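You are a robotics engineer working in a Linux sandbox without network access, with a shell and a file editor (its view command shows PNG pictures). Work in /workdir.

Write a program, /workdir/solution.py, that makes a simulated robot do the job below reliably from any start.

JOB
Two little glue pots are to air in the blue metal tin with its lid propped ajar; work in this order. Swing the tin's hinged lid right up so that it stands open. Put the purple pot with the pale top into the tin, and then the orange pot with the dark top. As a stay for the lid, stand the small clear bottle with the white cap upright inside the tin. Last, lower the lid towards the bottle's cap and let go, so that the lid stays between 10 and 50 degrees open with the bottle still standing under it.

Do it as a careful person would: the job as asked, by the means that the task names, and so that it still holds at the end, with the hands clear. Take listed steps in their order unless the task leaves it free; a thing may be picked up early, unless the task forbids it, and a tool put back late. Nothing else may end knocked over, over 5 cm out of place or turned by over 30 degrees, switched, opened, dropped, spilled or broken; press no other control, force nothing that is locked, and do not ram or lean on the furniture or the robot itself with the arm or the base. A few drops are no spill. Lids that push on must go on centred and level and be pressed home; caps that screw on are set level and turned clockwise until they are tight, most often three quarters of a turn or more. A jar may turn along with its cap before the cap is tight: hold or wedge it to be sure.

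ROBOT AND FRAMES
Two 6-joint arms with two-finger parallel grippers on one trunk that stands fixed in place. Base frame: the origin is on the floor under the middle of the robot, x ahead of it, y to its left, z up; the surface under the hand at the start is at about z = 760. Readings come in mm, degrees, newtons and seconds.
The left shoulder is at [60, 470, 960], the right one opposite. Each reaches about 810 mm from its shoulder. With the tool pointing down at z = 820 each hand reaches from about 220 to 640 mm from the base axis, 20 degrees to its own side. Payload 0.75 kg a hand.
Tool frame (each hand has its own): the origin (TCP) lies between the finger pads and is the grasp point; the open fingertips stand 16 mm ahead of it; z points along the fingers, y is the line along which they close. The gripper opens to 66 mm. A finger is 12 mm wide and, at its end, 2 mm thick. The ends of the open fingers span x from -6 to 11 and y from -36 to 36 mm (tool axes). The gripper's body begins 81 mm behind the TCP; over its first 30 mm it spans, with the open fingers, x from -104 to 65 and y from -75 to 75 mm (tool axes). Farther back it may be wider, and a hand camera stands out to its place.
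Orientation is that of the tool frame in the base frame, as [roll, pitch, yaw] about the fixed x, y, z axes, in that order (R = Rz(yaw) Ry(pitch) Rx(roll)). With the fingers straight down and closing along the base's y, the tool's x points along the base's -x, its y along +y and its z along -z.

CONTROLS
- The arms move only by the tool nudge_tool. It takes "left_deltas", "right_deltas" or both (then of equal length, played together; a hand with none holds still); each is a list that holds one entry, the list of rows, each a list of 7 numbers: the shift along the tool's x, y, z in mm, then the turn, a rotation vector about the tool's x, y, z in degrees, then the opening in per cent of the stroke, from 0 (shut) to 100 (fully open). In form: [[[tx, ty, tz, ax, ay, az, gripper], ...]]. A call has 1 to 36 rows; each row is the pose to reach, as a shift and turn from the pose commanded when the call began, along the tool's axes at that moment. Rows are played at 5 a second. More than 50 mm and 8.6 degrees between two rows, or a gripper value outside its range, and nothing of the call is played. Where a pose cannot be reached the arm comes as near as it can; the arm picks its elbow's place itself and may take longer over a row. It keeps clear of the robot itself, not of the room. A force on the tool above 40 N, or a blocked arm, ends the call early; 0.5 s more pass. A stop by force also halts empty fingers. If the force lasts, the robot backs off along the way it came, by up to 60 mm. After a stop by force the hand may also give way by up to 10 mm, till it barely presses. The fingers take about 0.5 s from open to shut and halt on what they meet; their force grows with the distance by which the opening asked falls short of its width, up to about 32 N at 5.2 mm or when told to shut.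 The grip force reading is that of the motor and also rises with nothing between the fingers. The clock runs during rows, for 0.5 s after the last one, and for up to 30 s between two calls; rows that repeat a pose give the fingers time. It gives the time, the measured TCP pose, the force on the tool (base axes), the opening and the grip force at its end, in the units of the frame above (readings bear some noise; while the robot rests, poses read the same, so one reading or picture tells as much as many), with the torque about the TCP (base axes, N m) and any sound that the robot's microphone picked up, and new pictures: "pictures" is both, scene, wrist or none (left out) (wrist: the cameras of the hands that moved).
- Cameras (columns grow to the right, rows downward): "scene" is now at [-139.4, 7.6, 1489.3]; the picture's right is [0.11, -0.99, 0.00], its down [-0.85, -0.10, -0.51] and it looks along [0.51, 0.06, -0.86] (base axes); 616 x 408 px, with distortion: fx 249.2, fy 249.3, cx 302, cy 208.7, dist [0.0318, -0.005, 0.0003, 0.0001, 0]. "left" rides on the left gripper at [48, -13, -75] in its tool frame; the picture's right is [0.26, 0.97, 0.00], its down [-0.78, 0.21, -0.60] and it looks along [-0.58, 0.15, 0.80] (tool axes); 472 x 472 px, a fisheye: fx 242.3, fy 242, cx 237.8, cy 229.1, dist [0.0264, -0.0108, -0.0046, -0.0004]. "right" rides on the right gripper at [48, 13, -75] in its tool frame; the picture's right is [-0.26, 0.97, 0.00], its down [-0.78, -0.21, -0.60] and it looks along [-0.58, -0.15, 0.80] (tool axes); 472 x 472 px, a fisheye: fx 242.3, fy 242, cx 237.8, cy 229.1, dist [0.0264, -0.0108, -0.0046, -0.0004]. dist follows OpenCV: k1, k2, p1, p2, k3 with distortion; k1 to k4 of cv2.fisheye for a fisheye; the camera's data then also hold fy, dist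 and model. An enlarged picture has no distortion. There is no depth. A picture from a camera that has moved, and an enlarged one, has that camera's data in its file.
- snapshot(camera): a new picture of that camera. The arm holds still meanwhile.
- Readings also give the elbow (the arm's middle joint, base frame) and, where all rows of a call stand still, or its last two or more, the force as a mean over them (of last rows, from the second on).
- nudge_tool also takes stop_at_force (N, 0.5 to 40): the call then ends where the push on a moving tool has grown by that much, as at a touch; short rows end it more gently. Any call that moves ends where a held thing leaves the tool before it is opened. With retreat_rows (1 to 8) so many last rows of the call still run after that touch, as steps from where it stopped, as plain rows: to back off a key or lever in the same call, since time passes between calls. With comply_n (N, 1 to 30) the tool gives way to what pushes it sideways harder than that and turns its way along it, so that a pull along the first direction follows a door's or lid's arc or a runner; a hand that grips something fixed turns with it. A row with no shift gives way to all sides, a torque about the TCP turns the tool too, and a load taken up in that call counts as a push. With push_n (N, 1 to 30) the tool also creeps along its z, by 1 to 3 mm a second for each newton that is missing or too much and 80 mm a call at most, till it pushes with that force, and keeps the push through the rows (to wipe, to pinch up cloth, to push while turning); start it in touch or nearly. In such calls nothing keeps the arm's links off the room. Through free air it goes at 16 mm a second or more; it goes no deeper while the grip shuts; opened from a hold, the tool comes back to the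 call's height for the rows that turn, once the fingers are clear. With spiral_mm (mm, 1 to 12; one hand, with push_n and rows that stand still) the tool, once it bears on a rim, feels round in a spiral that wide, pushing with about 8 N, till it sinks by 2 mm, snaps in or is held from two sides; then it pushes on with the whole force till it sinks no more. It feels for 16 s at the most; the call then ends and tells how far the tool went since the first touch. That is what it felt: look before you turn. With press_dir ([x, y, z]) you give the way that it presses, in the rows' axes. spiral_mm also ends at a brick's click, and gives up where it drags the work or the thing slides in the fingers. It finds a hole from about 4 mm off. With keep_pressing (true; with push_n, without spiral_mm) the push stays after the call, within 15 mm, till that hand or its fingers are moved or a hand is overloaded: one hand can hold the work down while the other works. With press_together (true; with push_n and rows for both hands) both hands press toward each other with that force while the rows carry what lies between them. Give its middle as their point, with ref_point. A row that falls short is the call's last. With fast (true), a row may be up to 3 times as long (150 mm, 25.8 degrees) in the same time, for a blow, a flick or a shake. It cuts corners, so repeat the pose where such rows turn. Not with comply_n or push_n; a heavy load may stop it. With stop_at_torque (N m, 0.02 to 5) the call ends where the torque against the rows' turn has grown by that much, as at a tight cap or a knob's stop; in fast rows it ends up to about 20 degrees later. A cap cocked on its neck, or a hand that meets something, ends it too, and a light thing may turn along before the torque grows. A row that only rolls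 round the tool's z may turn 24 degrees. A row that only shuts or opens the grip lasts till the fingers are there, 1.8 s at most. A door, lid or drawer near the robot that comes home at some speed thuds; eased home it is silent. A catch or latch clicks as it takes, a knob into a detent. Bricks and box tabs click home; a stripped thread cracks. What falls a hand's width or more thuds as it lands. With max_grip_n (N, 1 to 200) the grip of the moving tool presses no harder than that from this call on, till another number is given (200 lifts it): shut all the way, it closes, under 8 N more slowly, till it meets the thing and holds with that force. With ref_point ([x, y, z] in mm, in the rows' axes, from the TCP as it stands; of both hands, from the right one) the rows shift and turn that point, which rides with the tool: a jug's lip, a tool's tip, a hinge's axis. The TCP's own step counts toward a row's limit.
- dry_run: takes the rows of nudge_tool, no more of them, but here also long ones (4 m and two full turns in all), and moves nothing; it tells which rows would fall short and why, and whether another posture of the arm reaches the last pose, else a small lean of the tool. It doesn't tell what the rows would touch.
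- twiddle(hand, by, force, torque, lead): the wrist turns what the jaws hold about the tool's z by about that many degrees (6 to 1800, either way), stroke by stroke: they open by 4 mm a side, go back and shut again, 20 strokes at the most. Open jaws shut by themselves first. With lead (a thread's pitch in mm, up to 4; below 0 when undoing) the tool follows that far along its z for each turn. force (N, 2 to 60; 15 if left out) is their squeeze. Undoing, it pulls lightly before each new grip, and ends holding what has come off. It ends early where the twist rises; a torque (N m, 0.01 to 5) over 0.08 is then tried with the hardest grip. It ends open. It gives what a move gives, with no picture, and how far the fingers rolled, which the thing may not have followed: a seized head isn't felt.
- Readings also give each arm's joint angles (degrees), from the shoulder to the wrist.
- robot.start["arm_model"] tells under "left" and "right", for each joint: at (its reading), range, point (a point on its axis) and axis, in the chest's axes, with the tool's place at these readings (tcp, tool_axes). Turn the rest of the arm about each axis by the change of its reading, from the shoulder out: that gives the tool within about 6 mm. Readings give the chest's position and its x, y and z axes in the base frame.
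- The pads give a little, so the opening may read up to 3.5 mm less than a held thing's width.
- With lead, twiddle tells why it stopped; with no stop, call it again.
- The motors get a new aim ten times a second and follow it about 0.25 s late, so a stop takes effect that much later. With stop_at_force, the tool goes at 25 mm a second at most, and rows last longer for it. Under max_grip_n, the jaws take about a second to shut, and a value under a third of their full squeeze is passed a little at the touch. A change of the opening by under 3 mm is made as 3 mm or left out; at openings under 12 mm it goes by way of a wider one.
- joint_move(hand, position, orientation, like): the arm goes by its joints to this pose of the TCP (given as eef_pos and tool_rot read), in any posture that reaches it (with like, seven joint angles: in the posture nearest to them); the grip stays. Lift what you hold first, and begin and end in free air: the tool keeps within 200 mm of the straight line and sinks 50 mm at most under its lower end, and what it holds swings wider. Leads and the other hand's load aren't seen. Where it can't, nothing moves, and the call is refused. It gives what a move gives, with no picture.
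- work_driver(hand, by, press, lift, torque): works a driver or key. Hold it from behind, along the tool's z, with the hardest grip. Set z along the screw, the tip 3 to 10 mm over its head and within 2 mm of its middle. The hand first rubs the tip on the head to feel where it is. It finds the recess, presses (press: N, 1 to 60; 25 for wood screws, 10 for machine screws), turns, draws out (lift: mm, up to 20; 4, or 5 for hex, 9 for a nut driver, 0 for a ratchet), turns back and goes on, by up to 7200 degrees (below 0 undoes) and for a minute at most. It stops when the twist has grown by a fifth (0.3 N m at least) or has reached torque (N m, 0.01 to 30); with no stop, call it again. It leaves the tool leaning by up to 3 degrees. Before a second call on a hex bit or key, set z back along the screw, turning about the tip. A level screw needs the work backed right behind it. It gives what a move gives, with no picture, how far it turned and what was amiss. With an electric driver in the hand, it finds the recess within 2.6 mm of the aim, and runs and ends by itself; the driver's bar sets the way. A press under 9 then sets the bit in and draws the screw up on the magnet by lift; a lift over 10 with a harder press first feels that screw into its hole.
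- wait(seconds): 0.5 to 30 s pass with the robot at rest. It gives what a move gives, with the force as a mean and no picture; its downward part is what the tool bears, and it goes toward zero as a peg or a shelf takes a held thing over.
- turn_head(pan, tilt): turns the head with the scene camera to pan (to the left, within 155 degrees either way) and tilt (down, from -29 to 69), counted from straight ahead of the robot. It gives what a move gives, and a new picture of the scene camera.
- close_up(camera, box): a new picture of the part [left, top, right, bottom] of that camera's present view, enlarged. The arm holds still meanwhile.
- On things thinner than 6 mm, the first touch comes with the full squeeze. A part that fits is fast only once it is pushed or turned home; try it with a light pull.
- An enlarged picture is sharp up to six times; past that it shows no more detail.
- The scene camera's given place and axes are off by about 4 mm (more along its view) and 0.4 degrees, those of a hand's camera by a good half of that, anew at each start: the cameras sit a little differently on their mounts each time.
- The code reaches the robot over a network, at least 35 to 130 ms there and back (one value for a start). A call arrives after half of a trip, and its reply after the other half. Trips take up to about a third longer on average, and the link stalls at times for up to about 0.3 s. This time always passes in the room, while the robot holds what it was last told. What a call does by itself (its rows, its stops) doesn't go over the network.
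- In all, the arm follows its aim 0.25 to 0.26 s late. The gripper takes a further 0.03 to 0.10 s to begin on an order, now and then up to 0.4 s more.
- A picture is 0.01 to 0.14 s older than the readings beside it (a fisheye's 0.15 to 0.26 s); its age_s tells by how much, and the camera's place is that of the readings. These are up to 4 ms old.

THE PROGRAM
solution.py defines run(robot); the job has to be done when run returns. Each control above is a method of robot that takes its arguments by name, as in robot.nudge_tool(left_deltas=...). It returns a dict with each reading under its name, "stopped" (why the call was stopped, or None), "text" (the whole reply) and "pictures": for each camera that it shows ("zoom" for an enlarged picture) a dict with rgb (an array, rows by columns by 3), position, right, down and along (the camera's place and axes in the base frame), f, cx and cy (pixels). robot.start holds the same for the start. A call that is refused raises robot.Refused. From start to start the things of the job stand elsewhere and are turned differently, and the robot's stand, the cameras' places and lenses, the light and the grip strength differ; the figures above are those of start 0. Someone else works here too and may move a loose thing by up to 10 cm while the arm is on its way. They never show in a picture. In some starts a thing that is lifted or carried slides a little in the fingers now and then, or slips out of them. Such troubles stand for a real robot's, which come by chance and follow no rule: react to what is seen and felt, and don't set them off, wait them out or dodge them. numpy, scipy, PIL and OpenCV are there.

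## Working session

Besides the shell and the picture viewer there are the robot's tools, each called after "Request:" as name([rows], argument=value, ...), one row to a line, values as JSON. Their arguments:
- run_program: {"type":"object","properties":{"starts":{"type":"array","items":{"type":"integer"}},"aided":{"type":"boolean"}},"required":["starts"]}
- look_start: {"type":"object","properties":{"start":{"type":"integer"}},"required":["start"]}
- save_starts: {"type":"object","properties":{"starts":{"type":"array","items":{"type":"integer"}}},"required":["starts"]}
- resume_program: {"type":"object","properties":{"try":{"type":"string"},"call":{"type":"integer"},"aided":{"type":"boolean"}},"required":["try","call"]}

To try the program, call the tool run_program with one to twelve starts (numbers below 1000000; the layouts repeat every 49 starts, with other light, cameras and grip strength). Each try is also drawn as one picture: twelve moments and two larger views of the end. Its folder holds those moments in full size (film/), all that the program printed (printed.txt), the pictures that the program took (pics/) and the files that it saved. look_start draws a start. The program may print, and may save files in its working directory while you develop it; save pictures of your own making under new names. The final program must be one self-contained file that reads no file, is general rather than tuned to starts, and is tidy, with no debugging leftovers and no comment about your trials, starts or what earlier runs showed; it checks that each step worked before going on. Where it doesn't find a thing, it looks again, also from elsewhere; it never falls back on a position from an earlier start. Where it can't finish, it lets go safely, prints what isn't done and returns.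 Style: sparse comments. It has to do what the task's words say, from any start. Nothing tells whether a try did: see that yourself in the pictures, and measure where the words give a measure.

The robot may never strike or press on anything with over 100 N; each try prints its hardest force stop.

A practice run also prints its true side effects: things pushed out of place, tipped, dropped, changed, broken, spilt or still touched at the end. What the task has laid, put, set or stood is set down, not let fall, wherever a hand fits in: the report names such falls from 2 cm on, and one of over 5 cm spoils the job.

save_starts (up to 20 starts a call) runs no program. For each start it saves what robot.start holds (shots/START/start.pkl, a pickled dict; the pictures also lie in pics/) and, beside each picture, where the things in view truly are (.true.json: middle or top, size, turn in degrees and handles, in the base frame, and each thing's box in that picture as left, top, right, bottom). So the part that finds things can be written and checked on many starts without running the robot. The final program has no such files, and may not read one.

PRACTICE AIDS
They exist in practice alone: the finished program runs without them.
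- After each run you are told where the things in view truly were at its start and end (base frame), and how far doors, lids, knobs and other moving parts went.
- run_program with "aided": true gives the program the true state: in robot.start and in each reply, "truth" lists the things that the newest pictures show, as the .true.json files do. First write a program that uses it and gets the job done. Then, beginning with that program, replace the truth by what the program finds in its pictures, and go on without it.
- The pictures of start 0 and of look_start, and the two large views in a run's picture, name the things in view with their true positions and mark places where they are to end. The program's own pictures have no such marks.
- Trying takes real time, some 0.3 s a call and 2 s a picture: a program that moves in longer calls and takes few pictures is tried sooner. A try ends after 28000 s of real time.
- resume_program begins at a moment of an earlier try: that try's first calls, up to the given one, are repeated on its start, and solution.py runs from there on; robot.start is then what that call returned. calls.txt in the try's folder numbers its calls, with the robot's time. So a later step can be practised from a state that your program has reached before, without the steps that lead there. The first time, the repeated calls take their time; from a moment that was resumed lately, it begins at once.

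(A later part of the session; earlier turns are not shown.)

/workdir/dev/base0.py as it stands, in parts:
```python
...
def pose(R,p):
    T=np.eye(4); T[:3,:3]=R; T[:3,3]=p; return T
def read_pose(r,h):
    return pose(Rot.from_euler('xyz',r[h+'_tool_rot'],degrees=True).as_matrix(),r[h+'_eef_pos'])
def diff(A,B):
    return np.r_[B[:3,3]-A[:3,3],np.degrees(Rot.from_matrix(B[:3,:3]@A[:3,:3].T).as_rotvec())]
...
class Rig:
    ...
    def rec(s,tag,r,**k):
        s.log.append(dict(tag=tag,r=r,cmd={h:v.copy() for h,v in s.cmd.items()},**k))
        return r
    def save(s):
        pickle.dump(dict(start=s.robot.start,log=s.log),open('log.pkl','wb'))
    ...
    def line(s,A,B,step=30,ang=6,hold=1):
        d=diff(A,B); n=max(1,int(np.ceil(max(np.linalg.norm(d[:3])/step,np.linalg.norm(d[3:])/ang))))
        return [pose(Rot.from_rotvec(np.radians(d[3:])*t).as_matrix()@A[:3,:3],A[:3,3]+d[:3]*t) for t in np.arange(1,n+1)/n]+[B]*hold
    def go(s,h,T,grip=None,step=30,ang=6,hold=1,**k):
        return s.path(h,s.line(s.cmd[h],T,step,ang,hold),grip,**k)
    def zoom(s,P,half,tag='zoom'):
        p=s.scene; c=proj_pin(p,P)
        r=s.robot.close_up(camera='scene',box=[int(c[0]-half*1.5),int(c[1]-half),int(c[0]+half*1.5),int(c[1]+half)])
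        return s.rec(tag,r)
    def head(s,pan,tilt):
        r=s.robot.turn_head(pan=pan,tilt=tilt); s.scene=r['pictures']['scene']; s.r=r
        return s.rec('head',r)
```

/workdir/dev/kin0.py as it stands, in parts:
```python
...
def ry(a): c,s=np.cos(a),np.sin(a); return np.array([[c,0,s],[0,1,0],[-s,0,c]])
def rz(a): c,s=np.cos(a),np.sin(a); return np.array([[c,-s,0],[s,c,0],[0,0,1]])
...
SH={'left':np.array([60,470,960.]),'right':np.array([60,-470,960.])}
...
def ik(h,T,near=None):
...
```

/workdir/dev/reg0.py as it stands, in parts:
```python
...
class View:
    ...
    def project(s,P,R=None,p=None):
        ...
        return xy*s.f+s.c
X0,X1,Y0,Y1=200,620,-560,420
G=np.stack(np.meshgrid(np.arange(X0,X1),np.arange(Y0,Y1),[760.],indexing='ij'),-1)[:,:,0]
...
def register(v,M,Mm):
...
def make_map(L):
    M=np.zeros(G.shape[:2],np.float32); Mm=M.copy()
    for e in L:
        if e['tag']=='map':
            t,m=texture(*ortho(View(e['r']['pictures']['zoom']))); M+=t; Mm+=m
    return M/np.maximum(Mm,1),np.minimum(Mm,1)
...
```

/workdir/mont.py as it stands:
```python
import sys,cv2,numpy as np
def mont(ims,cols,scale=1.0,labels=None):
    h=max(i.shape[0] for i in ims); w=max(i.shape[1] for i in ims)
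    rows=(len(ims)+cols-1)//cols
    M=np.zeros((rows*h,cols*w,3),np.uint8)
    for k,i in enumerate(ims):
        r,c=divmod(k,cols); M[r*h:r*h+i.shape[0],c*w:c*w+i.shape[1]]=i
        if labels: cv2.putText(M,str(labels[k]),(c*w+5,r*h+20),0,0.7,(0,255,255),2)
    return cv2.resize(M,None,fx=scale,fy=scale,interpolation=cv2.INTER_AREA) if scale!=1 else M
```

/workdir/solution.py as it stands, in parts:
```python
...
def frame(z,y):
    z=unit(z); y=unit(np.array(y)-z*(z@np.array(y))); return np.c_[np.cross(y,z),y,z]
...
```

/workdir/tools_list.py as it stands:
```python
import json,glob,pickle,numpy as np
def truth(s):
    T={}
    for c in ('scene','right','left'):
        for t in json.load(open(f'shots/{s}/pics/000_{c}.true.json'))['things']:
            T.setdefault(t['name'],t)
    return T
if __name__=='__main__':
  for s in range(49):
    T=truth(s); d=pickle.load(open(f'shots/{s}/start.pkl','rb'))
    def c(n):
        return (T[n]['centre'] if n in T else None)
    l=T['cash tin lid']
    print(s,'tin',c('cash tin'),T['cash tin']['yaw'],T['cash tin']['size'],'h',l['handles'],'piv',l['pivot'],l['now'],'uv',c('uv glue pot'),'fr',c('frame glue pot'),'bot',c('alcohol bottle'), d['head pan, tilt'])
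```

View /workdir/pics/m1.png

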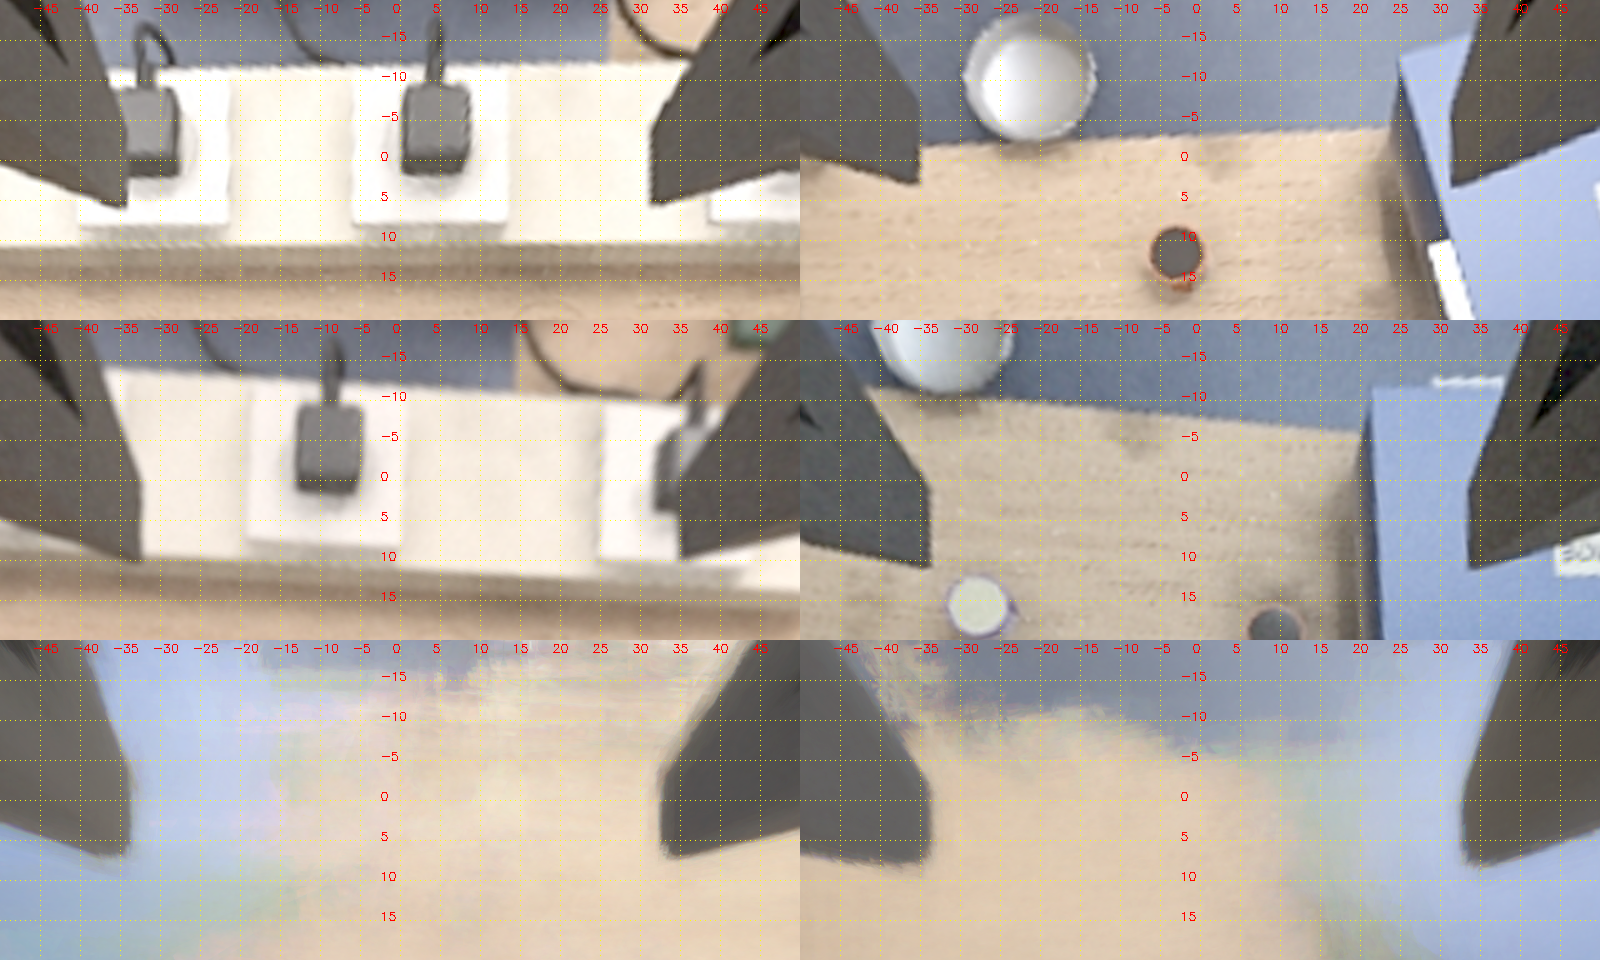

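```bash
cd /workdir/dev && cat > e3.py <<'E'
def p5(x,y,z,psi,al):
    return pose(rz(np.radians(psi))@ry(np.radians(-al))@np.diag([-1.,1,-1]),[x,y,z])
def run(robot):
    g=Rig(robot)
    g.go('left',p5(300,520,1100,0,0),tag='park'); g.go('right',p5(300,-480,1100,0,0),tag='park')
    g.head(-2,55)
    for y in (-400,-130,130,400): g.zoom([380,y,760],48,'map')
    rng=np.random.default_rng(int(robot.start['right_eef_pos'][0]*10))
    for h,sg in(('right',1),('left',-1)):
        n=0
        while n<22:
            x,y,z=rng.uniform(250,460),sg*rng.uniform(-400,100),rng.uniform(900,1040)
            phi=np.degrees(np.arctan2(y-SH[h][1],x-60))
            T=p5(x,y,z,phi+rng.uniform(-130,130),rng.uniform(-25,35))
            if T[2,2]>-0.95: T[2,3]=max(z,930)
            path=g.line(g.cmd[h],T,30,6,2); q=ik(h,g.cmd[h]); ok=True
            for P in path:
                q2=ik(h,P)
                if q2 is None or np.abs(q2-q).max()>15 or q2[4]<15 or q2[4]>120 or q2[2]<25 or q2[2]>165 or abs(q2[5])>165: ok=False;break
                q=q2
            if not ok: continue
            g.path(h,path,pictures='wrist',tag='p%d'%n); n+=1
            if n%3==0:
                for k in range(3):
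                    T=T.copy(); T[:3,3]+=rng.uniform(-8,8,3)
                    g.go(h,T,tag='small',hold=1)
        r=robot.joint_move(hand=h,position=[300,-sg*500,1100],orientation=[180,0,180]); g.cmd[h]=p5(300,-sg*500,1100,0,0); g.rec('jm',r,hand=h)
    g.save()
E
cat base0.py kin0.py e3.py | sed "s/^            print(tag.*//" > ../solution.py
```

```text
(no output)
```

Request:
run_program(starts=[3,6,10,22], aided=true)

```text
start 3: the program ran to its end; ended at 238 s after 95 calls; force stops 0; side effects: none; picture: runs/008_start3/film.png
truly, at the start (base frame, mm): cash tin lid middle [427.0, -89.0, 832.0], turned to -0.0 degrees (shut 0.0, open 105.0); uv glue pot middle [395.0, -422.0, 769.0], turned 71.0 degrees; cash tin middle [428.0, -89.0, 795.0], turned -96.0 degrees; frame glue pot middle [391.0, -257.0, 769.0], turned 43.0 degrees; alcohol bottle middle [392.0, 73.0, 808.0], turned 73.0 degrees; uv curing lamp plug middle [565.0, 470.0, 802.0], turned 90.0 degrees; opening pick middle [402.0, 600.0, 760.0], turned 90.0 degrees; wireless charging pad plug middle [565.0, 320.0, 802.0], turned 90.0 degrees; nylon spudger middle [330.0, 600.0, 762.0], turned 90.0 degrees; ultrasonic bath plug middle [565.0, 660.0, 802.0], turned 90.0 degrees; opening pick middle [402.0, 660.0, 760.0], turned 90.0 degrees; uv curing lamp cord middle [637.0, 434.0, 778.0]; lid middle [392.0, 73.0, 852.0], turned 73.0 degrees; ultrasonic bath cord middle [649.0, 621.0, 777.0]
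truly, at the end (base frame, mm): cash tin lid middle [427.0, -89.0, 832.0], turned to -0.0 degrees (shut 0.0, open 105.0); uv glue pot middle [395.0, -422.0, 769.0], turned 71.0 degrees; cash tin middle [428.0, -89.0, 795.0], turned -96.0 degrees; frame glue pot middle [391.0, -257.0, 769.0], turned 43.0 degrees; alcohol bottle middle [392.0, 73.0, 808.0], turned 73.0 degrees; nylon spudger middle [330.0, 600.0, 762.0], turned 90.0 degrees; opening pick middle [402.0, 600.0, 760.0], turned 90.0 degrees; opening pick middle [402.0, 660.0, 760.0], turned 90.0 degrees; uv curing lamp plug middle [565.0, 470.0, 802.0], turned 90.0 degrees; ultrasonic bath plug middle [565.0, 660.0, 802.0], turned 90.0 degrees; steel screw dish middle [550.0, -450.0, 767.0], turned 90.0 degrees; wireless charging pad plug middle [565.0, 320.0, 802.0], turned 90.0 degrees
truly, parts that move: cash tin lid turns from 0 (shut) to 105 (open) degrees: -0 at the start, -0 to -0 on the way, -0 at the end; parts box lid turns from 0 (shut) to 150 (open) degrees: -0 at the start, -0 to -0 on the way, -0 at the end; purple tweezers leg turns from 0 (shut) to 1 (open) degrees: -0 at the start, -0 to -0 on the way, -0 at the end; blower bulb slides from 0 (shut) to 14 (open) mm: -0 at the start, -0 to -0 on the way, -0 at the end; curing lamp lid turns from 0 (shut) to 105 (open) degrees: -0 at the start, -0 to -0 on the way, -0 at the end

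start 6: the program ran to its end; ended at 209 s after 95 calls; force stops 0; side effects: none; picture: runs/008_start6/film.png
truly, at the start (base frame, mm): cash tin lid middle [425.0, -164.0, 832.0], turned to -0.0 degrees (shut 0.0, open 105.0); uv glue pot middle [323.0, -438.0, 769.0], turned -146.0 degrees; cash tin middle [424.0, -164.0, 795.0], turned 81.0 degrees; frame glue pot middle [364.0, -375.0, 769.0], turned -27.0 degrees; alcohol bottle middle [394.0, 43.0, 808.0], turned 139.0 degrees; uv curing lamp plug middle [565.0, 420.0, 802.0], turned 90.0 degrees; opening pick middle [402.0, 550.0, 760.0], turned 90.0 degrees; nylon spudger middle [330.0, 550.0, 762.0], turned 90.0 degrees; ultrasonic bath plug middle [565.0, 610.0, 802.0], turned 90.0 degrees; opening pick middle [402.0, 610.0, 760.0], turned 90.0 degrees; wireless charging pad plug middle [565.0, 270.0, 802.0], turned 90.0 degrees; steel screw dish middle [550.0, -500.0, 767.0], turned 90.0 degrees; uv curing lamp cord middle [637.0, 384.0, 778.0]; ultrasonic bath cord middle [649.0, 571.0, 777.0]
truly, at the end (base frame, mm): cash tin lid middle [425.0, -164.0, 832.0], turned to -0.0 degrees (shut 0.0, open 105.0); uv glue pot middle [323.0, -438.0, 769.0], turned -146.0 degrees; cash tin middle [424.0, -164.0, 795.0], turned 81.0 degrees; frame glue pot middle [364.0, -375.0, 769.0], turned -27.0 degrees; alcohol bottle middle [394.0, 43.0, 808.0], turned 139.0 degrees; nylon spudger middle [330.0, 550.0, 762.0], turned 90.0 degrees; opening pick middle [402.0, 550.0, 760.0], turned 90.0 degrees; opening pick middle [402.0, 610.0, 760.0], turned 90.0 degrees; uv curing lamp plug middle [565.0, 420.0, 802.0], turned 90.0 degrees; ultrasonic bath plug middle [565.0, 610.0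, 802.0], turned 90.0 degrees; steel screw dish middle [550.0, -500.0, 767.0], turned 90.0 degrees; glue spreader middle [430.0, 760.0, 763.0], turned 90.0 degrees; wireless charging pad plug middle [565.0, 270.0, 802.0], turned 90.0 degrees
truly, parts that move: cash tin lid turns from 0 (shut) to 105 (open) degrees: -0 at the start, -0 to -0 on the way, -0 at the end; parts box lid turns from 0 (shut) to 150 (open) degrees: -0 at the start, -0 to -0 on the way, -0 at the end; blower bulb slides from 0 (shut) to 14 (open) mm: -0 at the start, -0 to -0 on the way, -0 at the end; purple tweezers leg turns from 0 (shut) to 1 (open) degrees: -0 at the start, -0 to -0 on the way, -0 at the end; black swivel cap turns from 0 (shut) to 360 (open) degrees: -2.8 at the start, -2.8 to -2.8 on the way, -2.8 at the end; curing lamp lid turns from 0 (shut) to 105 (open) degrees: -0 at the start, -0 to -0 on the way, -0 at the end

start 10: the program ran to its end; ended at 230 s after 95 calls; force stops 0; side effects: none; picture: runs/008_start10/film.png
truly, at the start (base frame, mm): cash tin lid middle [447.0, -27.0, 832.0], turned to -0.0 degrees (shut 0.0, open 105.0); uv glue pot middle [303.0, -277.0, 769.0], turned 119.0 degrees; cash tin middle [447.0, -28.0, 795.0], turned 162.0 degrees; frame glue pot middle [346.0, -215.0, 769.0], turned 99.0 degrees; alcohol bottle middle [421.0, 131.0, 808.0], turned 101.0 degrees; lid middle [421.0, 131.0, 852.0], turned 101.0 degrees; screen heating plate plug middle [565.0, 220.0, 802.0], turned 90.0 degrees
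truly, at the end (base frame, mm): cash tin lid middle [447.0, -27.0, 832.0], turned to -0.0 degrees (shut 0.0, open 105.0); uv glue pot middle [303.0, -277.0, 769.0], turned 119.0 degrees; cash tin middle [447.0, -28.0, 795.0], turned 162.0 degrees; frame glue pot middle [346.0, -215.0, 769.0], turned 99.0 degrees; alcohol bottle middle [421.0, 131.0, 808.0], turned 101.0 degrees; nylon spudger middle [330.0, 650.0, 762.0], turned 90.0 degrees; opening pick middle [402.0, 650.0, 760.0], turned 90.0 degrees; uv curing lamp plug middle [565.0, 520.0, 802.0], turned 90.0 degrees; wireless charging pad plug middle [565.0, 370.0, 802.0], turned 90.0 degrees; opening pick middle [402.0, 710.0, 760.0], turned 90.0 degrees; steel screw dish middle [550.0, -400.0, 767.0], turned 90.0 degrees; ultrasonic bath plug middle [565.0, 710.0, 802.0], turned 90.0 degrees
truly, parts that move: cash tin lid turns from 0 (shut) to 105 (open) degrees: -0 at the start, -0 to -0 on the way, -0 at the end; parts box lid turns from 0 (shut) to 150 (open) degrees: -0 at the start, -0 to -0 on the way, -0 at the end; parts box latch turns from 0 (shut) to 80 (open) degrees: -0 at the start, -0 to -0 on the way, -0 at the end; blower bulb slides from 0 (shut) to 14 (open) mm: -0 at the start, -0 to -0 on the way, -0 at the end; purple tweezers leg turns from 0 (shut) to 1 (open) degrees: -0 at the start, -0 to -0 on the way, -0 at the end; curing lamp lid turns from 0 (shut) to 105 (open) degrees: -0 at the start, -0 to -0 on the way, -0 at the end; black swivel cap turns from 0 (shut) to 360 (open) degrees: -2.8 at the start, -2.8 to -2.8 on the way, -2.8 at the end

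start 22: the program ran to its end; ended at 235 s after 95 calls; force stops 0; side effects: none; picture: runs/008_start22/film.png
truly, at the start (base frame, mm): cash tin lid middle [416.0, -86.0, 832.0], turned to -0.0 degrees (shut 0.0, open 105.0); uv glue pot middle [308.0, -345.0, 769.0], turned 17.0 degrees; cash tin middle [415.0, -86.0, 795.0], turned 84.0 degrees; frame glue pot middle [362.0, -251.0, 769.0], turned 143.0 degrees; alcohol bottle middle [393.0, 134.0, 808.0], turned -73.0 degrees; lid middle [393.0, 134.0, 852.0], turned -73.0 degrees; steel screw dish middle [550.0, -400.0, 767.0], turned 90.0 degrees; screen heating plate plug middle [565.0, 220.0, 802.0], turned 90.0 degrees
truly, at the end (base frame, mm): cash tin lid middle [416.0, -86.0, 832.0], turned to -0.0 degrees (shut 0.0, open 105.0); uv glue pot middle [308.0, -345.0, 769.0], turned 17.0 degrees; cash tin middle [415.0, -86.0, 795.0], turned 84.0 degrees; frame glue pot middle [362.0, -251.0, 769.0], turned 143.0 degrees; alcohol bottle middle [393.0, 134.0, 808.0], turned -73.0 degrees; nylon spudger middle [330.0, 650.0, 762.0], turned 90.0 degrees; opening pick middle [402.0, 650.0, 760.0], turned 90.0 degrees; uv curing lamp plug middle [565.0, 520.0, 802.0], turned 90.0 degrees; opening pick middle [402.0, 710.0, 760.0], turned 90.0 degrees; wireless charging pad plug middle [565.0, 370.0, 802.0], turned 90.0 degrees; steel screw dish middle [550.0, -400.0, 767.0], turned 90.0 degrees; ultrasonic bath plug middle [565.0, 710.0, 802.0], turned 90.0 degrees; lid middle [393.0, 134.0, 852.0], turned -73.0 degrees
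truly, parts that move: cash tin lid turns from 0 (shut) to 105 (open) degrees: -0 at the start, -0 to -0 on the way, -0 at the end; parts box lid turns from 0 (shut) to 150 (open) degrees: -0 at the start, -0 to -0 on the way, -0 at the end; purple tweezers leg turns from 0 (shut) to 1 (open) degrees: -0 at the start, -0 to -0 on the way, -0 at the end; parts box latch turns from 0 (shut) to 80 (open) degrees: -0 at the start, -0 to -0 on the way, -0 at the end; blower bulb slides from 0 (shut) to 14 (open) mm: -0 at the start, -0 to -0 on the way, -0 at the end; black swivel cap turns from 0 (shut) to 360 (open) degrees: -2.8 at the start, -2.8 to -2.8 on the way, -2.8 at the end; curing lamp lid turns from 0 (shut) to 105 (open) degrees: -0 at the start, -0 to -0 on the way, -0 at the end
```

```bash
cd /workdir/dev; sed -i 's/X0,X1,Y0,Y1=200,620,-560,420/X0,X1,Y0,Y1=200,520,-560,560/' reg0.py; for s in 3 6 10 22; do python3 reg0.py ../runs/008_start$s > /tmp/reg$s.txt; done; cat > a4.py <<'E'
from base0 import *; from kin0 import *
from scipy.optimize import least_squares
import sys
def grav(h,q):
    T,E,W=fk(h,q,True); S=SH[h]; a=np.radians(q)
    R3=rz(a[0])@ry(a[1]+a[2]-np.pi/2); R4=R3@rx(a[3])
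    g=np.array([0,0,-1.]); H=W+T[:3,2]*90-T[:3,0]*10
    tq=lambda o,ax,ms: sum(m*np.cross(p-o,g)@ax for m,p in ms)/1000
    hand=[(1.0,H)]; fore=hand+[(.9,(E+W)/2)]
    return np.array([0,tq(S,R3[:,1],fore+[(.8,(S+E)/2)]),tq(E,R3[:,1],fore),tq(W,R3[:,0],hand),tq(W,R4[:,1],hand),tq(W,T[:3,2],hand)])
def dT(x): return pose(Rot.from_rotvec(np.radians(x[3:])).as_matrix(),x[:3])
CAM={'right':np.array([47.7,12.6,-75.4]),'left':np.array([47.7,-12.6,-75.4])}
if __name__=='__main__':
 for s in (3,6,10,22):
  R=pickle.load(open(f'../runs/008_start{s}/reg.pkl','rb'))
  for h in('right','left'):
    O=[(ik(h,T,np.delete(q,2)*SG[h]),T,Tt) for hh,q,T,Tt,qq,c in R if hh==h and qq and qq[1]>50 and qq[1]>.8*qq[0]]
    Gs=[grav(h,o[0]) for o in O]
    for name,pri in (('off',np.r_[[3]*6,[.001]*5,[3]*3,[.3]*3,[5]*3,[.5]*3,.001]),('off+sag',np.r_[[3]*6,[2,2,20,20,20],[3]*3,[.3]*3,[5]*3,[.5]*3,.01])):
      def res(x,w=True):
        out=[]
        for (q,T,Tt),g in zip(O,Gs):
            P=fk(h,q+x[:6]+np.r_[0,x[6:11]]*g)@dT(x[11:17]); c=np.array([400,0,760.])
            P[:3,3]-=c; P=dT(x[17:23])@P; P[:3,3]=P[:3,3]*(1+x[23])+c
            out.append(diff(P,Tt)*([1,1,1,4,4,4] if w else 1))
        return np.r_[np.ravel(out),x/pri] if w else np.array(out)
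      x=least_squares(res,np.zeros(24)).x; e=res(x,False)
      print(s,h,len(O),name,'rms',e.std(0),'off',x[:6],'sag',x[6:11],'he',x[11:17],'w',x[17:]*np.r_[[1]*6,100])
E
python3 a4.py
```

```text
3 right 20 off rms [0.77 1.11 1.34 0.24 0.17 0.07] off [-0.77 -0.03 -0.13  3.05 -2.36  2.49] sag [-0. -0. -0. -0. -0.] he [-2.29  0.05  0.36 -0.07 -0.11  0.02] w [ -8.56 -10.71   1.73  -0.19   0.11  -0.09   0.24]
3 right 20 off+sag rms [0.73 0.82 1.25 0.24 0.15 0.07] off [-0.76  0.07 -0.45  3.06 -2.26  2.49] sag [-0.18  0.74 -2.4  -1.86 -0.21] he [-2.18 -0.1  -1.1  -0.08 -0.09  0.02] w [-7.74 -9.27 -1.74 -0.2   0.1  -0.1   1.02]
3 left 19 off rms [0.6  0.43 0.51 0.1  0.14 0.07] off [-0.53 -0.32  0.65  1.04 -0.88  2.62] sag [ 0. -0. -0. -0.  0.] he [-1.86 -0.92 -0.6  -0.13 -0.16  0.03] w [-0.41 -4.79  0.48 -0.   -0.09  0.31  0.1 ]
3 left 19 off+sag rms [0.48 0.28 0.44 0.08 0.13 0.07] off [-0.57 -0.82  0.8   1.02 -0.75  2.57] sag [ 0.33 -0.08 -1.12 -1.23  0.24] he [-1.95 -0.81 -0.81 -0.11 -0.15  0.03] w [ 0.75 -6.12 -2.19  0.03 -0.08  0.29  0.64]
6 right 16 off rms [0.49 0.52 0.38 0.12 0.16 0.09] off [-0.85  0.59 -0.21  1.72  1.16 -0.86] sag [ 0. -0. -0. -0.  0.] he [-0.3   1.62 -4.46 -0.08 -0.02 -0.01] w [ 1.74 -0.09  2.72  0.27 -0.43  0.13  0.07]
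6 right 16 off+sag rms [0.44 0.43 0.34 0.08 0.13 0.09] off [-0.78  0.13  0.01  1.69  1.19 -0.79] sag [ 0.31 -0.18 -3.11 -3.36 -0.02] he [-0.17  1.61 -5.15 -0.06  0.02 -0.01] w [ 2.43  0.86  0.41  0.26 -0.33  0.13  0.37]
6 left 22 off rms [0.42 0.48 0.41 0.06 0.09 0.06] off [ 1.84  0.48 -0.15 -4.    2.6  -0.29] sag [-0. -0. -0. -0.  0.] he [-0.66  3.45  1.44 -0.06  0.05 -0.  ] w [ 7.37  1.07  4.5  -0.27 -0.34 -0.62  0.12]
6 left 22 off+sag rms [0.37 0.33 0.32 0.05 0.09 0.06] off [ 1.84  0.43 -0.09 -4.09  2.57 -0.29] sag [-0.14  0.17 -2.51 -0.47  0.29] he [-0.53  3.48  0.9  -0.08  0.08 -0.  ] w [ 8.01  0.37  2.44 -0.19 -0.34 -0.63  0.51]
10 right 22 off rms [0.78 0.31 0.61 0.09 0.19 0.07] off [ 0.54 -0.2   0.3  -1.72 -0.21 -0.75] sag [ 0.  0.  0. -0.  0.] he [ 2.24  0.29 -6.81  0.07 -0.23 -0.01] w [ 3.78  9.42  0.06  0.14  0.04 -0.24  0.05]
10 right 22 off+sag rms [0.73 0.35 0.6  0.08 0.18 0.07] off [ 0.57 -0.43  0.23 -1.72 -0.16 -0.72] sag [ 0.15  0.44  1.24 -2.13  0.18] he [ 2.16  0.23 -7.12  0.06 -0.23 -0.01] w [ 4.46 10.08 -0.73  0.17  0.01 -0.22  0.21]
10 left 22 off rms [0.59 0.67 0.67 0.07 0.16 0.07] off [ 0.68 -0.05 -0.5  -0.78  2.37 -2.44] sag [-0. -0. -0.  0. -0.] he [-0.07  1.76  0.2   0.07 -0.24 -0.02] w [ 4.1   6.28  0.04 -0.02  0.17 -0.69  0.21]
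10 left 22 off+sag rms [0.45 0.39 0.42 0.09 0.15 0.08] off [ 0.68  0.3  -0.51 -0.8   2.44 -2.44] sag [-0.33 -0.33 -0.21 -0.05 -0.04] he [ 0.11  1.63 -0.08  0.1  -0.25 -0.02] w [ 4.28  5.83 -1.39  0.01  0.14 -0.68  0.71]
22 right 16 off rms [0.85 0.51 0.45 0.12 0.17 0.06] off [ 1.45 -0.05  0.2  -3.58  0.1  -0.59] sag [ 0.  0. -0. -0. -0.] he [-5.02 -1.02  1.72  0.36 -0.12 -0.01] w [-1.94  2.56 -3.9  -0.19 -0.01 -0.27 -0.12]
22 right 16 off+sag rms [0.55 0.3  0.38 0.09 0.17 0.06] off [ 1.42  0.02  0.26 -3.61  0.11 -0.59] sag [ 0.09 -0.76 -3.13 -3.96 -0.21] he [-4.86 -0.92  1.41  0.36 -0.08 -0.01] w [-3.8  -0.14 -3.36 -0.23  0.09 -0.26 -0.94]
22 left 21 off rms [1.   0.83 0.54 0.14 0.2  0.08] off [-1.06  0.16  0.21  2.58  0.42 -0.09] sag [-0.  0. -0.  0. -0.] he [-0.17  1.01  1.51 -0.1  -0.09 -0.  ] w [-1.28 -1.53 -1.36  0.11 -0.22  0.17 -0.26]
22 left 21 off+sag rms [0.8  0.53 0.53 0.13 0.2  0.07] off [-1.03  0.3   0.13  2.66  0.39 -0.04] sag [ 0.01 -0.25 -1.12 -0.87 -0.1 ] he [-0.11  1.24  2.27 -0.09 -0.07 -0.  ] w [-2.8  -0.2   0.77  0.08 -0.14  0.21 -0.91]
```

```bash
cd /workdir/dev; cat > a5.py <<'E'
from a4 import *
for s in (3,6,10,22):
  D=pickle.load(open(f'../runs/008_start{s}/log.pkl','rb'))
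  for h in('right','left'):
    rows=[];prev=None
    for e in D['log']:
        if e.get('hand')==h and e['tag']!='jm':
            q=ik(h,read_pose(e['r'],h),q6(e['r'],h)); qc=ik(h,e['cmd'][h],q)
            if e['tag'][0]=='p' and e['tag']!='park':
                d=diff(e['cmd'][h],prev); n=max(np.linalg.norm(d[:3])/30,np.linalg.norm(d[3:])/6)
                t=1/n; B=e['cmd'][h]; P=pose(Rot.from_rotvec(np.radians(d[3:])*t).as_matrix()@B[:3,:3],B[:3,3]+d[:3]*t)
                v=qc-ik(h,P,qc); rows.append((q-qc,v,grav(h,q)))
            elif e['tag']=='small' and s==3 and h=='right': print('   small dcmd',qc-pqc,'dq',q-pq,'err',q-qc)
            prev=e['cmd'][h];pq=q;pqc=qc
    E,V,Gq=map(np.array,zip(*rows)); out=''
    for j in range(6):
        m=np.abs(V[:,j])>.4
        A=np.c_[np.ones(m.sum()),-np.sign(V[m,j]),Gq[m,j]] if j in(1,2,4) else np.c_[np.ones(m.sum()),-np.sign(V[m,j])]
        c=np.linalg.lstsq(A,E[m,j],rcond=None)[0]; out+=f' {c}±{np.std(E[m,j]-A@c):.2f}'
    print(s,h,out)
E
python3 a5.py
```

```text
   small dcmd [-0.54  0.44 -0.97 -0.04  0.68 -0.31] dq [-0.49  0.6  -0.23 -0.02  0.15 -0.02] err [ 0.15 -0.26  0.25 -0.11 -0.07  0.29]
   small dcmd [-0.87 -0.3   0.61  0.14  0.03 -0.97] dq [-0.84 -0.03  0.03  0.12  0.01 -0.92] err [ 0.18  0.02 -0.32 -0.12 -0.08  0.33]
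   small dcmd [-0.7   0.92 -0.62  0.12 -0.03 -0.8 ] dq [-0.74  0.49 -0.06  0.1   0.15 -0.79] err [ 0.13 -0.42  0.23 -0.14  0.1   0.35]
   small dcmd [-0.26 -1.73  1.38 -0.06  0.37 -0.23] dq [-0.32 -0.07  0.32 -0.    0.47 -0.32] err [ 0.08  1.28 -0.5   0.13 -0.35  0.09]
   small dcmd [ 0.22  1.73 -2.73  0.05  0.99  0.27] dq [ 0.01  0.17 -2.12  0.01  1.22  0.02] err [-0.13 -0.28  0.11  0.1  -0.12 -0.16]
   small dcmd [-0.57 -1.54  2.4  -0.12 -0.83 -0.59] dq [-0.27  0.02  1.71 -0.03 -0.38 -0.26] err [ 0.16  1.28 -0.58  0.19  0.33  0.18]
   small dcmd [-0.16 -0.08  0.82 -0.09 -0.75  0.04] dq [-0.06 -0.1   0.71 -0.09 -0.79 -0.08] err [ 0.05  0.96 -0.09 -0.35  0.12 -0.23]
   small dcmd [ 0.57 -0.94 -0.19  0.19  1.22  0.23] dq [ 0.36 -0.75  0.01  0.01  0.81  0.27] err [-0.16  1.15  0.11 -0.54 -0.29 -0.19]
   small dcmd [-1.25 -0.8  -0.36 -0.17  0.86 -1.42] dq [-0.87 -0.85  0.02  0.02  0.62 -1.04] err [ 0.23  1.1   0.48 -0.35 -0.52  0.2 ]
   small dcmd [ 0.31  0.79 -2.48 -0.17  1.67  0.46] dq [ 0.18  0.7  -2.26 -0.12  1.15  0.21] err [-0.1  -0.53  0.94 -0.53 -0.53  0.13]
   small dcmd [ 0.06 -0.68  1.65  0.01 -0.97  0.01] dq [ 0.12  0.06  0.51  0.06 -0.36  0.06] err [-0.04  0.22 -0.2  -0.48  0.07  0.18]
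   small dcmd [-1.05 -0.83  0.14  0.35  0.74 -1.18] dq [-0.65 -0.04  0.39  0.12  0.27 -0.71] err [ 0.36  1.01  0.05 -0.71 -0.4   0.65]
   small dcmd [ 0.1   0.34 -0.54 -0.01  0.2   0.09] dq [-0.06  0.28 -0.48  0.12  0.27  0.06] err [ 0.08 -0.24  0.22 -0.03 -0.1  -0.08]
   small dcmd [ 0.73 -0.43  0.22 -0.16  0.27  0.77] dq [ 0.68 -0.02  0.04 -0.21  0.27  0.85] err [ 0.03  0.17  0.03 -0.07 -0.1  -0.  ]
   small dcmd [ 1.09  0.19  0.94 -0.31 -1.03  1.3 ] dq [ 0.97  0.01  0.23 -0.25 -0.37  1.18] err [-0.09 -0.01 -0.67 -0.    0.56 -0.12]
   small dcmd [ 0.36  0.51 -0.84 -0.07  0.15  0.49] dq [ 0.02  0.39 -0.02 -0.02  0.02 -0.03] err [-0.07 -0.35 -0.05 -0.25  0.45  0.09]
   small dcmd [ 0.1  -0.45  0.75  0.05 -0.31 -0.05] dq [ 0.11  0.06 -0.03 -0.   -0.13 -0.  ] err [-0.06  0.15 -0.83 -0.3   0.63  0.13]
   small dcmd [ 0.18  0.28  1.14  0.25 -1.35 -0.5 ] dq [ 0.14  0.03  0.76  0.11 -1.05 -0.04] err [-0.1  -0.1  -1.21 -0.44  0.93  0.59]
   small dcmd [-0.72  0.87 -0.36  0.45 -0.54 -0.95] dq [-0.65  0.02 -0.07  0.36 -0.38 -0.84] err [ 0.19  0.41 -0.27 -0.6   0.49  0.56]
   small dcmd [ 0.3   0.63 -0.69 -0.19  0.08  0.41] dq [-0.04 -0.   -0.07  0.16 -0.04 -0.15] err [-0.14 -0.22  0.35 -0.25  0.37  0.  ]
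   small dcmd [-0.52  0.63 -2.24  0.41  1.59 -0.8 ] dq [-0.3   0.66 -2.18  0.19  0.9  -0.45] err [ 0.07 -0.19  0.41 -0.46 -0.31  0.35]
3 right  [0.02 0.14]±0.10 [-0.26  0.91  1.23]±0.38 [ 1.23  0.43 -3.27]±0.22 [-0.2   0.12]±0.24 [0.13 0.28 0.26]±0.16 [0.08 0.23]±0.19
3 left  [-0.22  0.11]±0.12 [ 0.74  0.74 -0.37]±0.29 [-0.15  0.52  1.24]±0.39 [0.68 0.19]±0.25 [-0.17  0.22  3.  ]±0.29 [-0.3   0.28]±0.19
6 right  [0.19 0.14]±0.13 [-0.33  1.    1.57]±0.19 [-2.3   0.18  5.29]±0.25 [-0.48  0.13]±0.18 [ 0.17  0.15 -5.61]±0.19 [0.28 0.27]±0.25
6 left  [-0.18  0.08]±0.11 [-0.47  0.94  1.54]±0.35 [-2.99  0.39  7.71]±0.22 [0.54 0.14]±0.25 [-0.    0.33 -1.73]±0.16 [-0.23  0.21]±0.16
10 right  [-0.02  0.1 ]±0.12 [-0.53  0.98  1.21]±0.25 [-1.94  0.35  4.27]±0.30 [0.18 0.1 ]±0.31 [-0.    0.14 -4.12]±0.24 [-0.06  0.23]±0.24
10 left  [0.16 0.04]±0.15 [-0.88  1.13  1.61]±0.29 [  4.96   0.47 -11.33]±0.42 [-0.34  0.31]±0.38 [-0.1   0.27  4.66]±0.32 [0.26 0.3 ]±0.38
22 right  [-0.01  0.07]±0.18 [-0.76  0.95  1.93]±0.17 [ 1.38  0.41 -3.42]±0.27 [-0.01  0.13]±0.21 [0.05 0.16 4.56]±0.24 [-0.05  0.24]±0.28
22 left  [0.24 0.06]±0.24 [-0.66  0.96  0.9 ]±0.24 [0.13 0.38 0.45]±0.25 [-0.4 -0. ]±0.46 [-0.19  0.16 -2.6 ]±0.24 [0.27 0.06]±0.43
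```

```bash
cd /workdir/dev
cat > p1_geom.py <<'E'
"""Air two glue pots in a tin whose lid is propped ajar on a bottle.

Millimetres, degrees and newtons throughout. The world frame is the base frame as the
scene camera sees it; each hand finds its true pose in it from the grain of the bench.
A hand pose is (x, y, z, heading, lean): the jaws close level, across the heading, and
the fingers lean from the vertical towards the heading.
"""
from dataclasses import dataclass, field, replace

import cv2
import numpy as np
from scipy.optimize import least_squares
from scipy.spatial.transform import Rotation

BENCH_Z = 760.0

TIN_HALF = np.array([120.0, 85.0])
TIN_FLOOR_Z, TIN_RIM_Z = BENCH_Z + 2, BENCH_Z + 70
HINGE_Y, HINGE_Z = 87.0, BENCH_Z + 71
LID_HALF_X, LID_BACK, LID_FRONT, LID_TOP = 121.0, 1.0, 173.0, 2.0
TAB_HALF_X, TAB_FRONT, TAB_TOP = 25.0, 186.0, 2.5
LID_OPEN = 105.0

UPPER_ARM, FOREARM, HAND_LENGTH = np.array([59.55, 0.0, 300.0]), 300.0, 199.7
TOOL_AXES = np.array([[0.0, 0, 1], [0, 1, 0], [-1, 0, 0]])
FULL_OPENING = 66.0
TIP = np.array([2.5, 0.0, 16.0])


class Trouble(Exception):
    """A step that did not work out."""


def turn(axis, degrees):
    """Rotation matrices about the x (0), y (1) or z (2) axis."""
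    a = np.radians(degrees)
    i, j = (axis + 1) % 3, (axis + 2) % 3
    R = np.zeros(np.shape(a) + (3, 3))
    R[..., axis, axis] = 1
    R[..., i, i] = R[..., j, j] = np.cos(a)
    R[..., j, i], R[..., i, j] = np.sin(a), -np.sin(a)
    return R


def rigid(R, p):
    T = np.zeros(np.shape(R)[:-2] + (4, 4))
    T[..., :3, :3], T[..., :3, 3], T[..., 3, 3] = R, p, 1
    return T


def from_twist(x):
    return rigid(Rotation.from_rotvec(x[3:6], degrees=True).as_matrix(), x[:3])


def twist_between(A, B):
    """Shift and rotation vector that take A to B, in the outer frame."""
    R = B[..., :3, :3] @ np.swapaxes(A[..., :3, :3], -1, -2)
    spin = Rotation.from_matrix(R).as_rotvec(degrees=True)
    return np.concatenate([B[..., :3, 3] - A[..., :3, 3], spin], -1)


def apply(T, points):
    return np.asarray(points, float) @ np.swapaxes(T[..., :3, :3], -1, -2) + T[..., None, :3, 3]


def norm(v):
    return np.linalg.norm(v, axis=-1)


def wrap(degrees):
    return (degrees + 180) % 360 - 180


def bearing(v):
    return np.degrees(np.arctan2(v[..., 1], v[..., 0]))


def grid(*axes):
    return np.stack(np.meshgrid(*axes, indexing="ij"), -1).reshape(-1, len(axes))


def tool_frame(pose):
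    pose = np.asarray(pose, float)
    R = turn(2, pose[..., 3]) @ turn(1, -pose[..., 4]) @ np.diag([-1.0, 1, -1])
    return rigid(R, pose[..., :3])


def pose_with(tool_point, at, heading, lean):
    """The hand pose that puts a point of the tool at a place."""
    at = np.asarray(at, float)
    pose = np.stack(np.broadcast_arrays(at[..., 0], at[..., 1], at[..., 2], heading, lean), -1)
    pose[..., :3] -= (tool_frame(pose)[..., :3, :3] @ np.asarray(tool_point)[..., None])[..., 0]
    return pose


def shifted(pose, x=0.0, y=0.0, z=0.0):
    return pose + np.array([x, y, z, 0, 0])


def backed(pose, distance):
    out = np.array(pose, float)
    out[..., :3] -= distance * tool_frame(pose)[..., :3, 2]
    return out


def forward(shoulder, q):
    upper = turn(2, q[..., 0]) @ turn(1, q[..., 1])
    fore = upper @ turn(1, q[..., 2] - 90)
    R = fore @ turn(0, q[..., 3]) @ turn(1, q[..., 4]) @ turn(0, q[..., 5]) @ TOOL_AXES
    return rigid(R, shoulder + upper @ UPPER_ARM + FOREARM * fore[..., 0] + HAND_LENGTH * R[..., 2])


def inverse(shoulder, T):
    """Joint angles (elbow up, wrist bent down), elbow and wrist. Out of reach, the arm is straight."""
    wrist = T[..., :3, 3] - HAND_LENGTH * T[..., :3, 2]
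    w = wrist - shoulder
    out, span, upper = norm(w[..., :2]), norm(w), norm(UPPER_ARM)
    rise = np.arctan2(w[..., 2], out)
    rise = rise + np.arccos(np.clip((upper**2 + span**2 - FOREARM**2) / (2 * upper * span), -1, 1))
    dip = np.degrees(np.arctan2(upper * np.sin(rise) - w[..., 2], out - upper * np.cos(rise)))
    q0 = bearing(w)
    q1 = np.degrees(np.arctan2(UPPER_ARM[2], UPPER_ARM[0]) - rise)
    M = turn(1, -dip) @ turn(2, -q0) @ T[..., :3, :3] @ TOOL_AXES.T
    q3 = np.degrees(np.arctan2(M[..., 1, 0], -M[..., 2, 0]))
    q4 = np.degrees(np.arccos(np.clip(M[..., 0, 0], -1, 1)))
    q5 = np.degrees(np.arctan2(M[..., 0, 1], M[..., 0, 2]))
    elbow = shoulder + turn(2, q0) @ turn(1, q1) @ UPPER_ARM
    return np.stack([q0, q1, dip - q1 + 90, q3, q4, q5], -1), elbow, wrist


@dataclass
class Tin:
    """The tin's x runs along the hinge and its y towards it; the lid's y points from hinge to tab."""
    x: float
    y: float
    yaw: float
    angle: float = 0.0

    def body(self):
        return rigid(turn(2, self.yaw), [self.x, self.y, 0])

    def lid(self, angle=None):
        angle = self.angle if angle is None else angle
        return self.body() @ rigid(turn(2, 180) @ turn(0, angle), [0, HINGE_Y, HINGE_Z])

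    def local(self, xy):
        return (np.asarray(xy) - [self.x, self.y]) @ turn(2, self.yaw)[:2, :2]

    def outside_by(self, xy):
        return (np.abs(self.local(xy)) - TIN_HALF).max(-1)


E
cat > a6.py <<'E'
from reg0 import *
sys.path.insert(0,'/workdir')
from tools_list import truth
import p1_geom as g
# triangulate the lid's look in the tin frame from registered wrist pictures
s=3
D=pickle.load(open(f'../runs/008_start{s}/log.pkl','rb')); L=D['log']
M,Mm=make_map(L); T=truth(s); tin=g.Tin(*T['cash tin']['centre'][:2],T['cash tin']['yaw'])
ims=[]
xs=np.arange(-140,140,.4); ys=np.arange(-115,105,.4)
P=np.stack([*np.meshgrid(xs,ys,indexing='xy'),np.full((len(ys),len(xs)),833.)],-1)
for e in L:
    for h in('left','right','zoom'):
        if h in e['r'].get('pictures',{}):
            v=View(e['r']['pictures'][h])
            uv=v.project(g.apply(tin.body(),P.reshape(-1,3)))
            ok=((uv>0)&(uv<v.rgb.shape[1::-1])).all(1).mean()
            if ok<.9 or (h!='zoom' and np.linalg.norm(v.p[:2]-[tin.x,tin.y])>190): continue
            if h!='zoom':
                q=register(v,M,Mm)
                if not q or q[1]<60: continue
            uv=v.project(g.apply(tin.body(),P.reshape(-1,3))).reshape(*P.shape[:2],2).astype(np.float32)
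            im=cv2.remap(v.rgb,uv[...,0],uv[...,1],cv2.INTER_CUBIC)[...,::-1].copy(); ims.append(im)
print(len(ims))
cv2.imwrite('../pics/m1.png',mont(ims[:6],3,.8))
E
python3 a6.py
```

```text
Traceback (most recent call last):
  File "/workdir/dev/a6.py", line 8, in <module>
    M,Mm=make_map(L); T=truth(s); tin=g.Tin(*T['cash tin']['centre'][:2],T['cash tin']['yaw'])
                        ~~~~~^^^
  File "/workdir/tools_list.py", line 5, in truth
    for t in json.load(open(f'shots/{s}/pics/000_{c}.true.json'))['things']:
                       ~~~~^^^^^^^^^^^^^^^^^^^^^^^^^^^^^^^^^^^^^
FileNotFoundError: [Errno 2] No such file or directory: 'shots/3/pics/000_scene.true.json'
```

View /workdir/pics/m1.png

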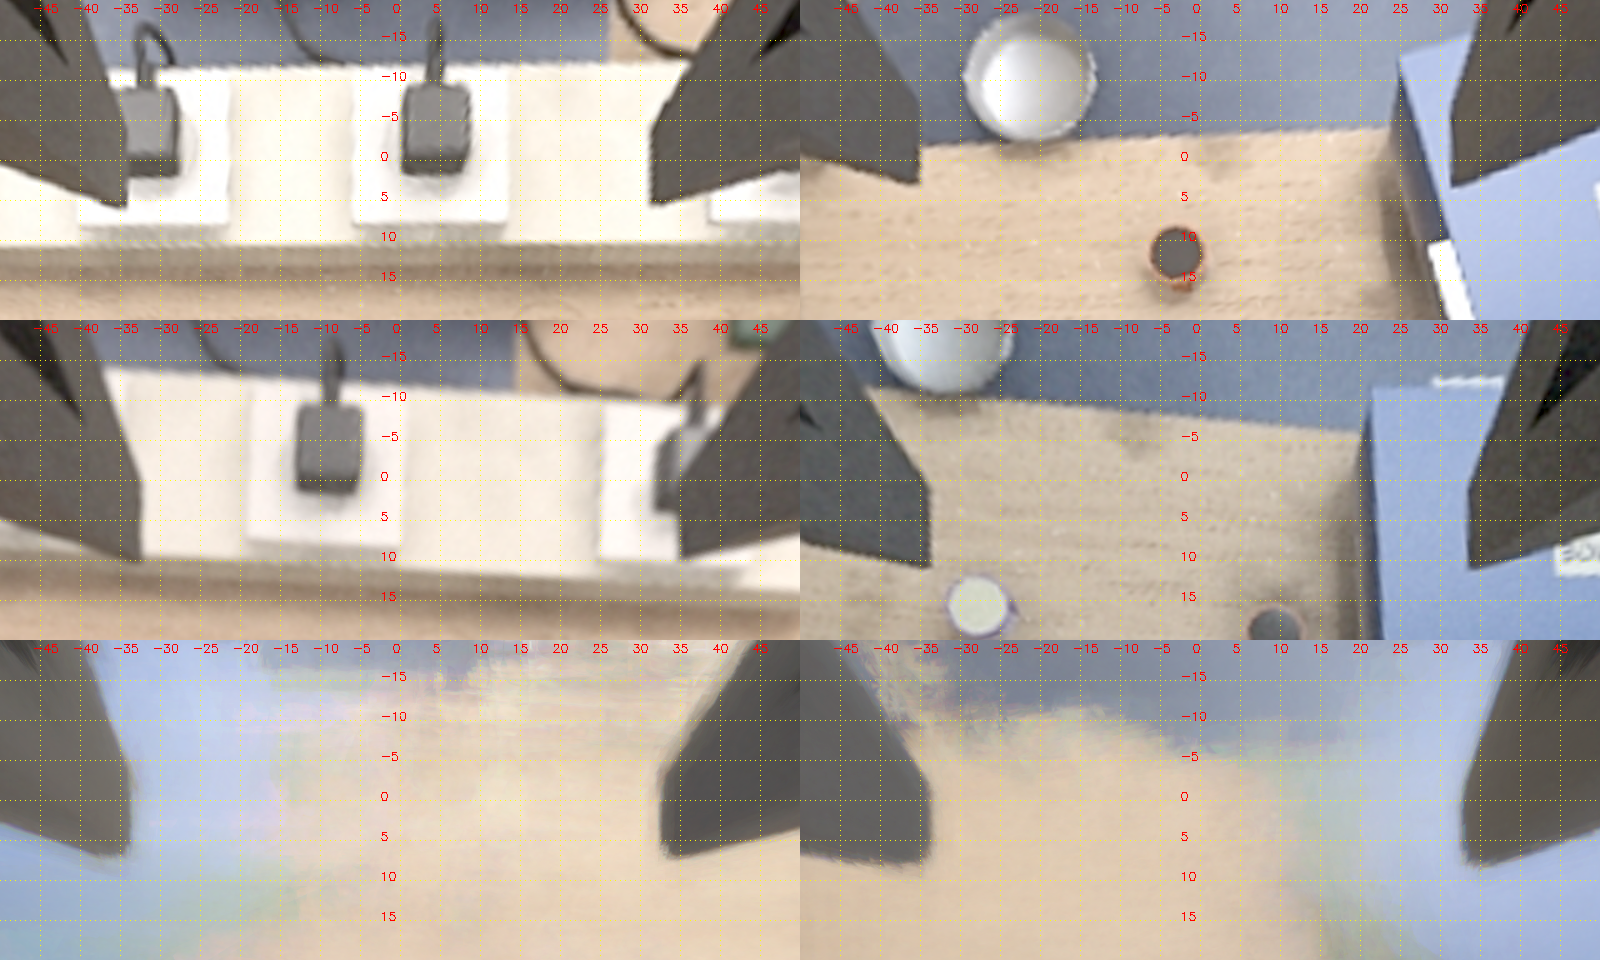

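```bash
cd /workdir/dev; sed -i "s#f'shots/#f'/workdir/shots/#g" ../tools_list.py; cat > a6.py <<'E'
from reg0 import *
from tools_list import truth
import p1_geom as g
ims=[]
xs=np.arange(-140,140,1/3); ys=np.arange(-115,105,1/3)
P=np.stack([*np.meshgrid(xs,ys,indexing='xy'),np.full((len(ys),len(xs)),833.)],-1)
for s,run in((3,'006'),(22,'008')):
  D=pickle.load(open(f'../runs/{run}_start{s}/log.pkl','rb')); L=D['log']
  T=truth(s); tin=g.Tin(*T['cash tin']['centre'][:2],T['cash tin']['yaw'])
  for e in L:
        if e['tag']=='map':
            v=View(e['r']['pictures']['zoom'])
            uv=v.project(g.apply(tin.body(),P.reshape(-1,3)))
            ok=((uv>0)&(uv<v.rgb.shape[1::-1])).all(1).mean()
            if ok<.8: continue
            uv=uv.reshape(*P.shape[:2],2).astype(np.float32)
            im=cv2.remap(v.rgb,uv[...,0],uv[...,1],cv2.INTER_CUBIC)[...,::-1].copy(); ims.append(im)
print(len(ims))
cv2.imwrite('../pics/m1.png',mont(ims[:2],2,1))
E
python3 a6.py
```

```text
2
```

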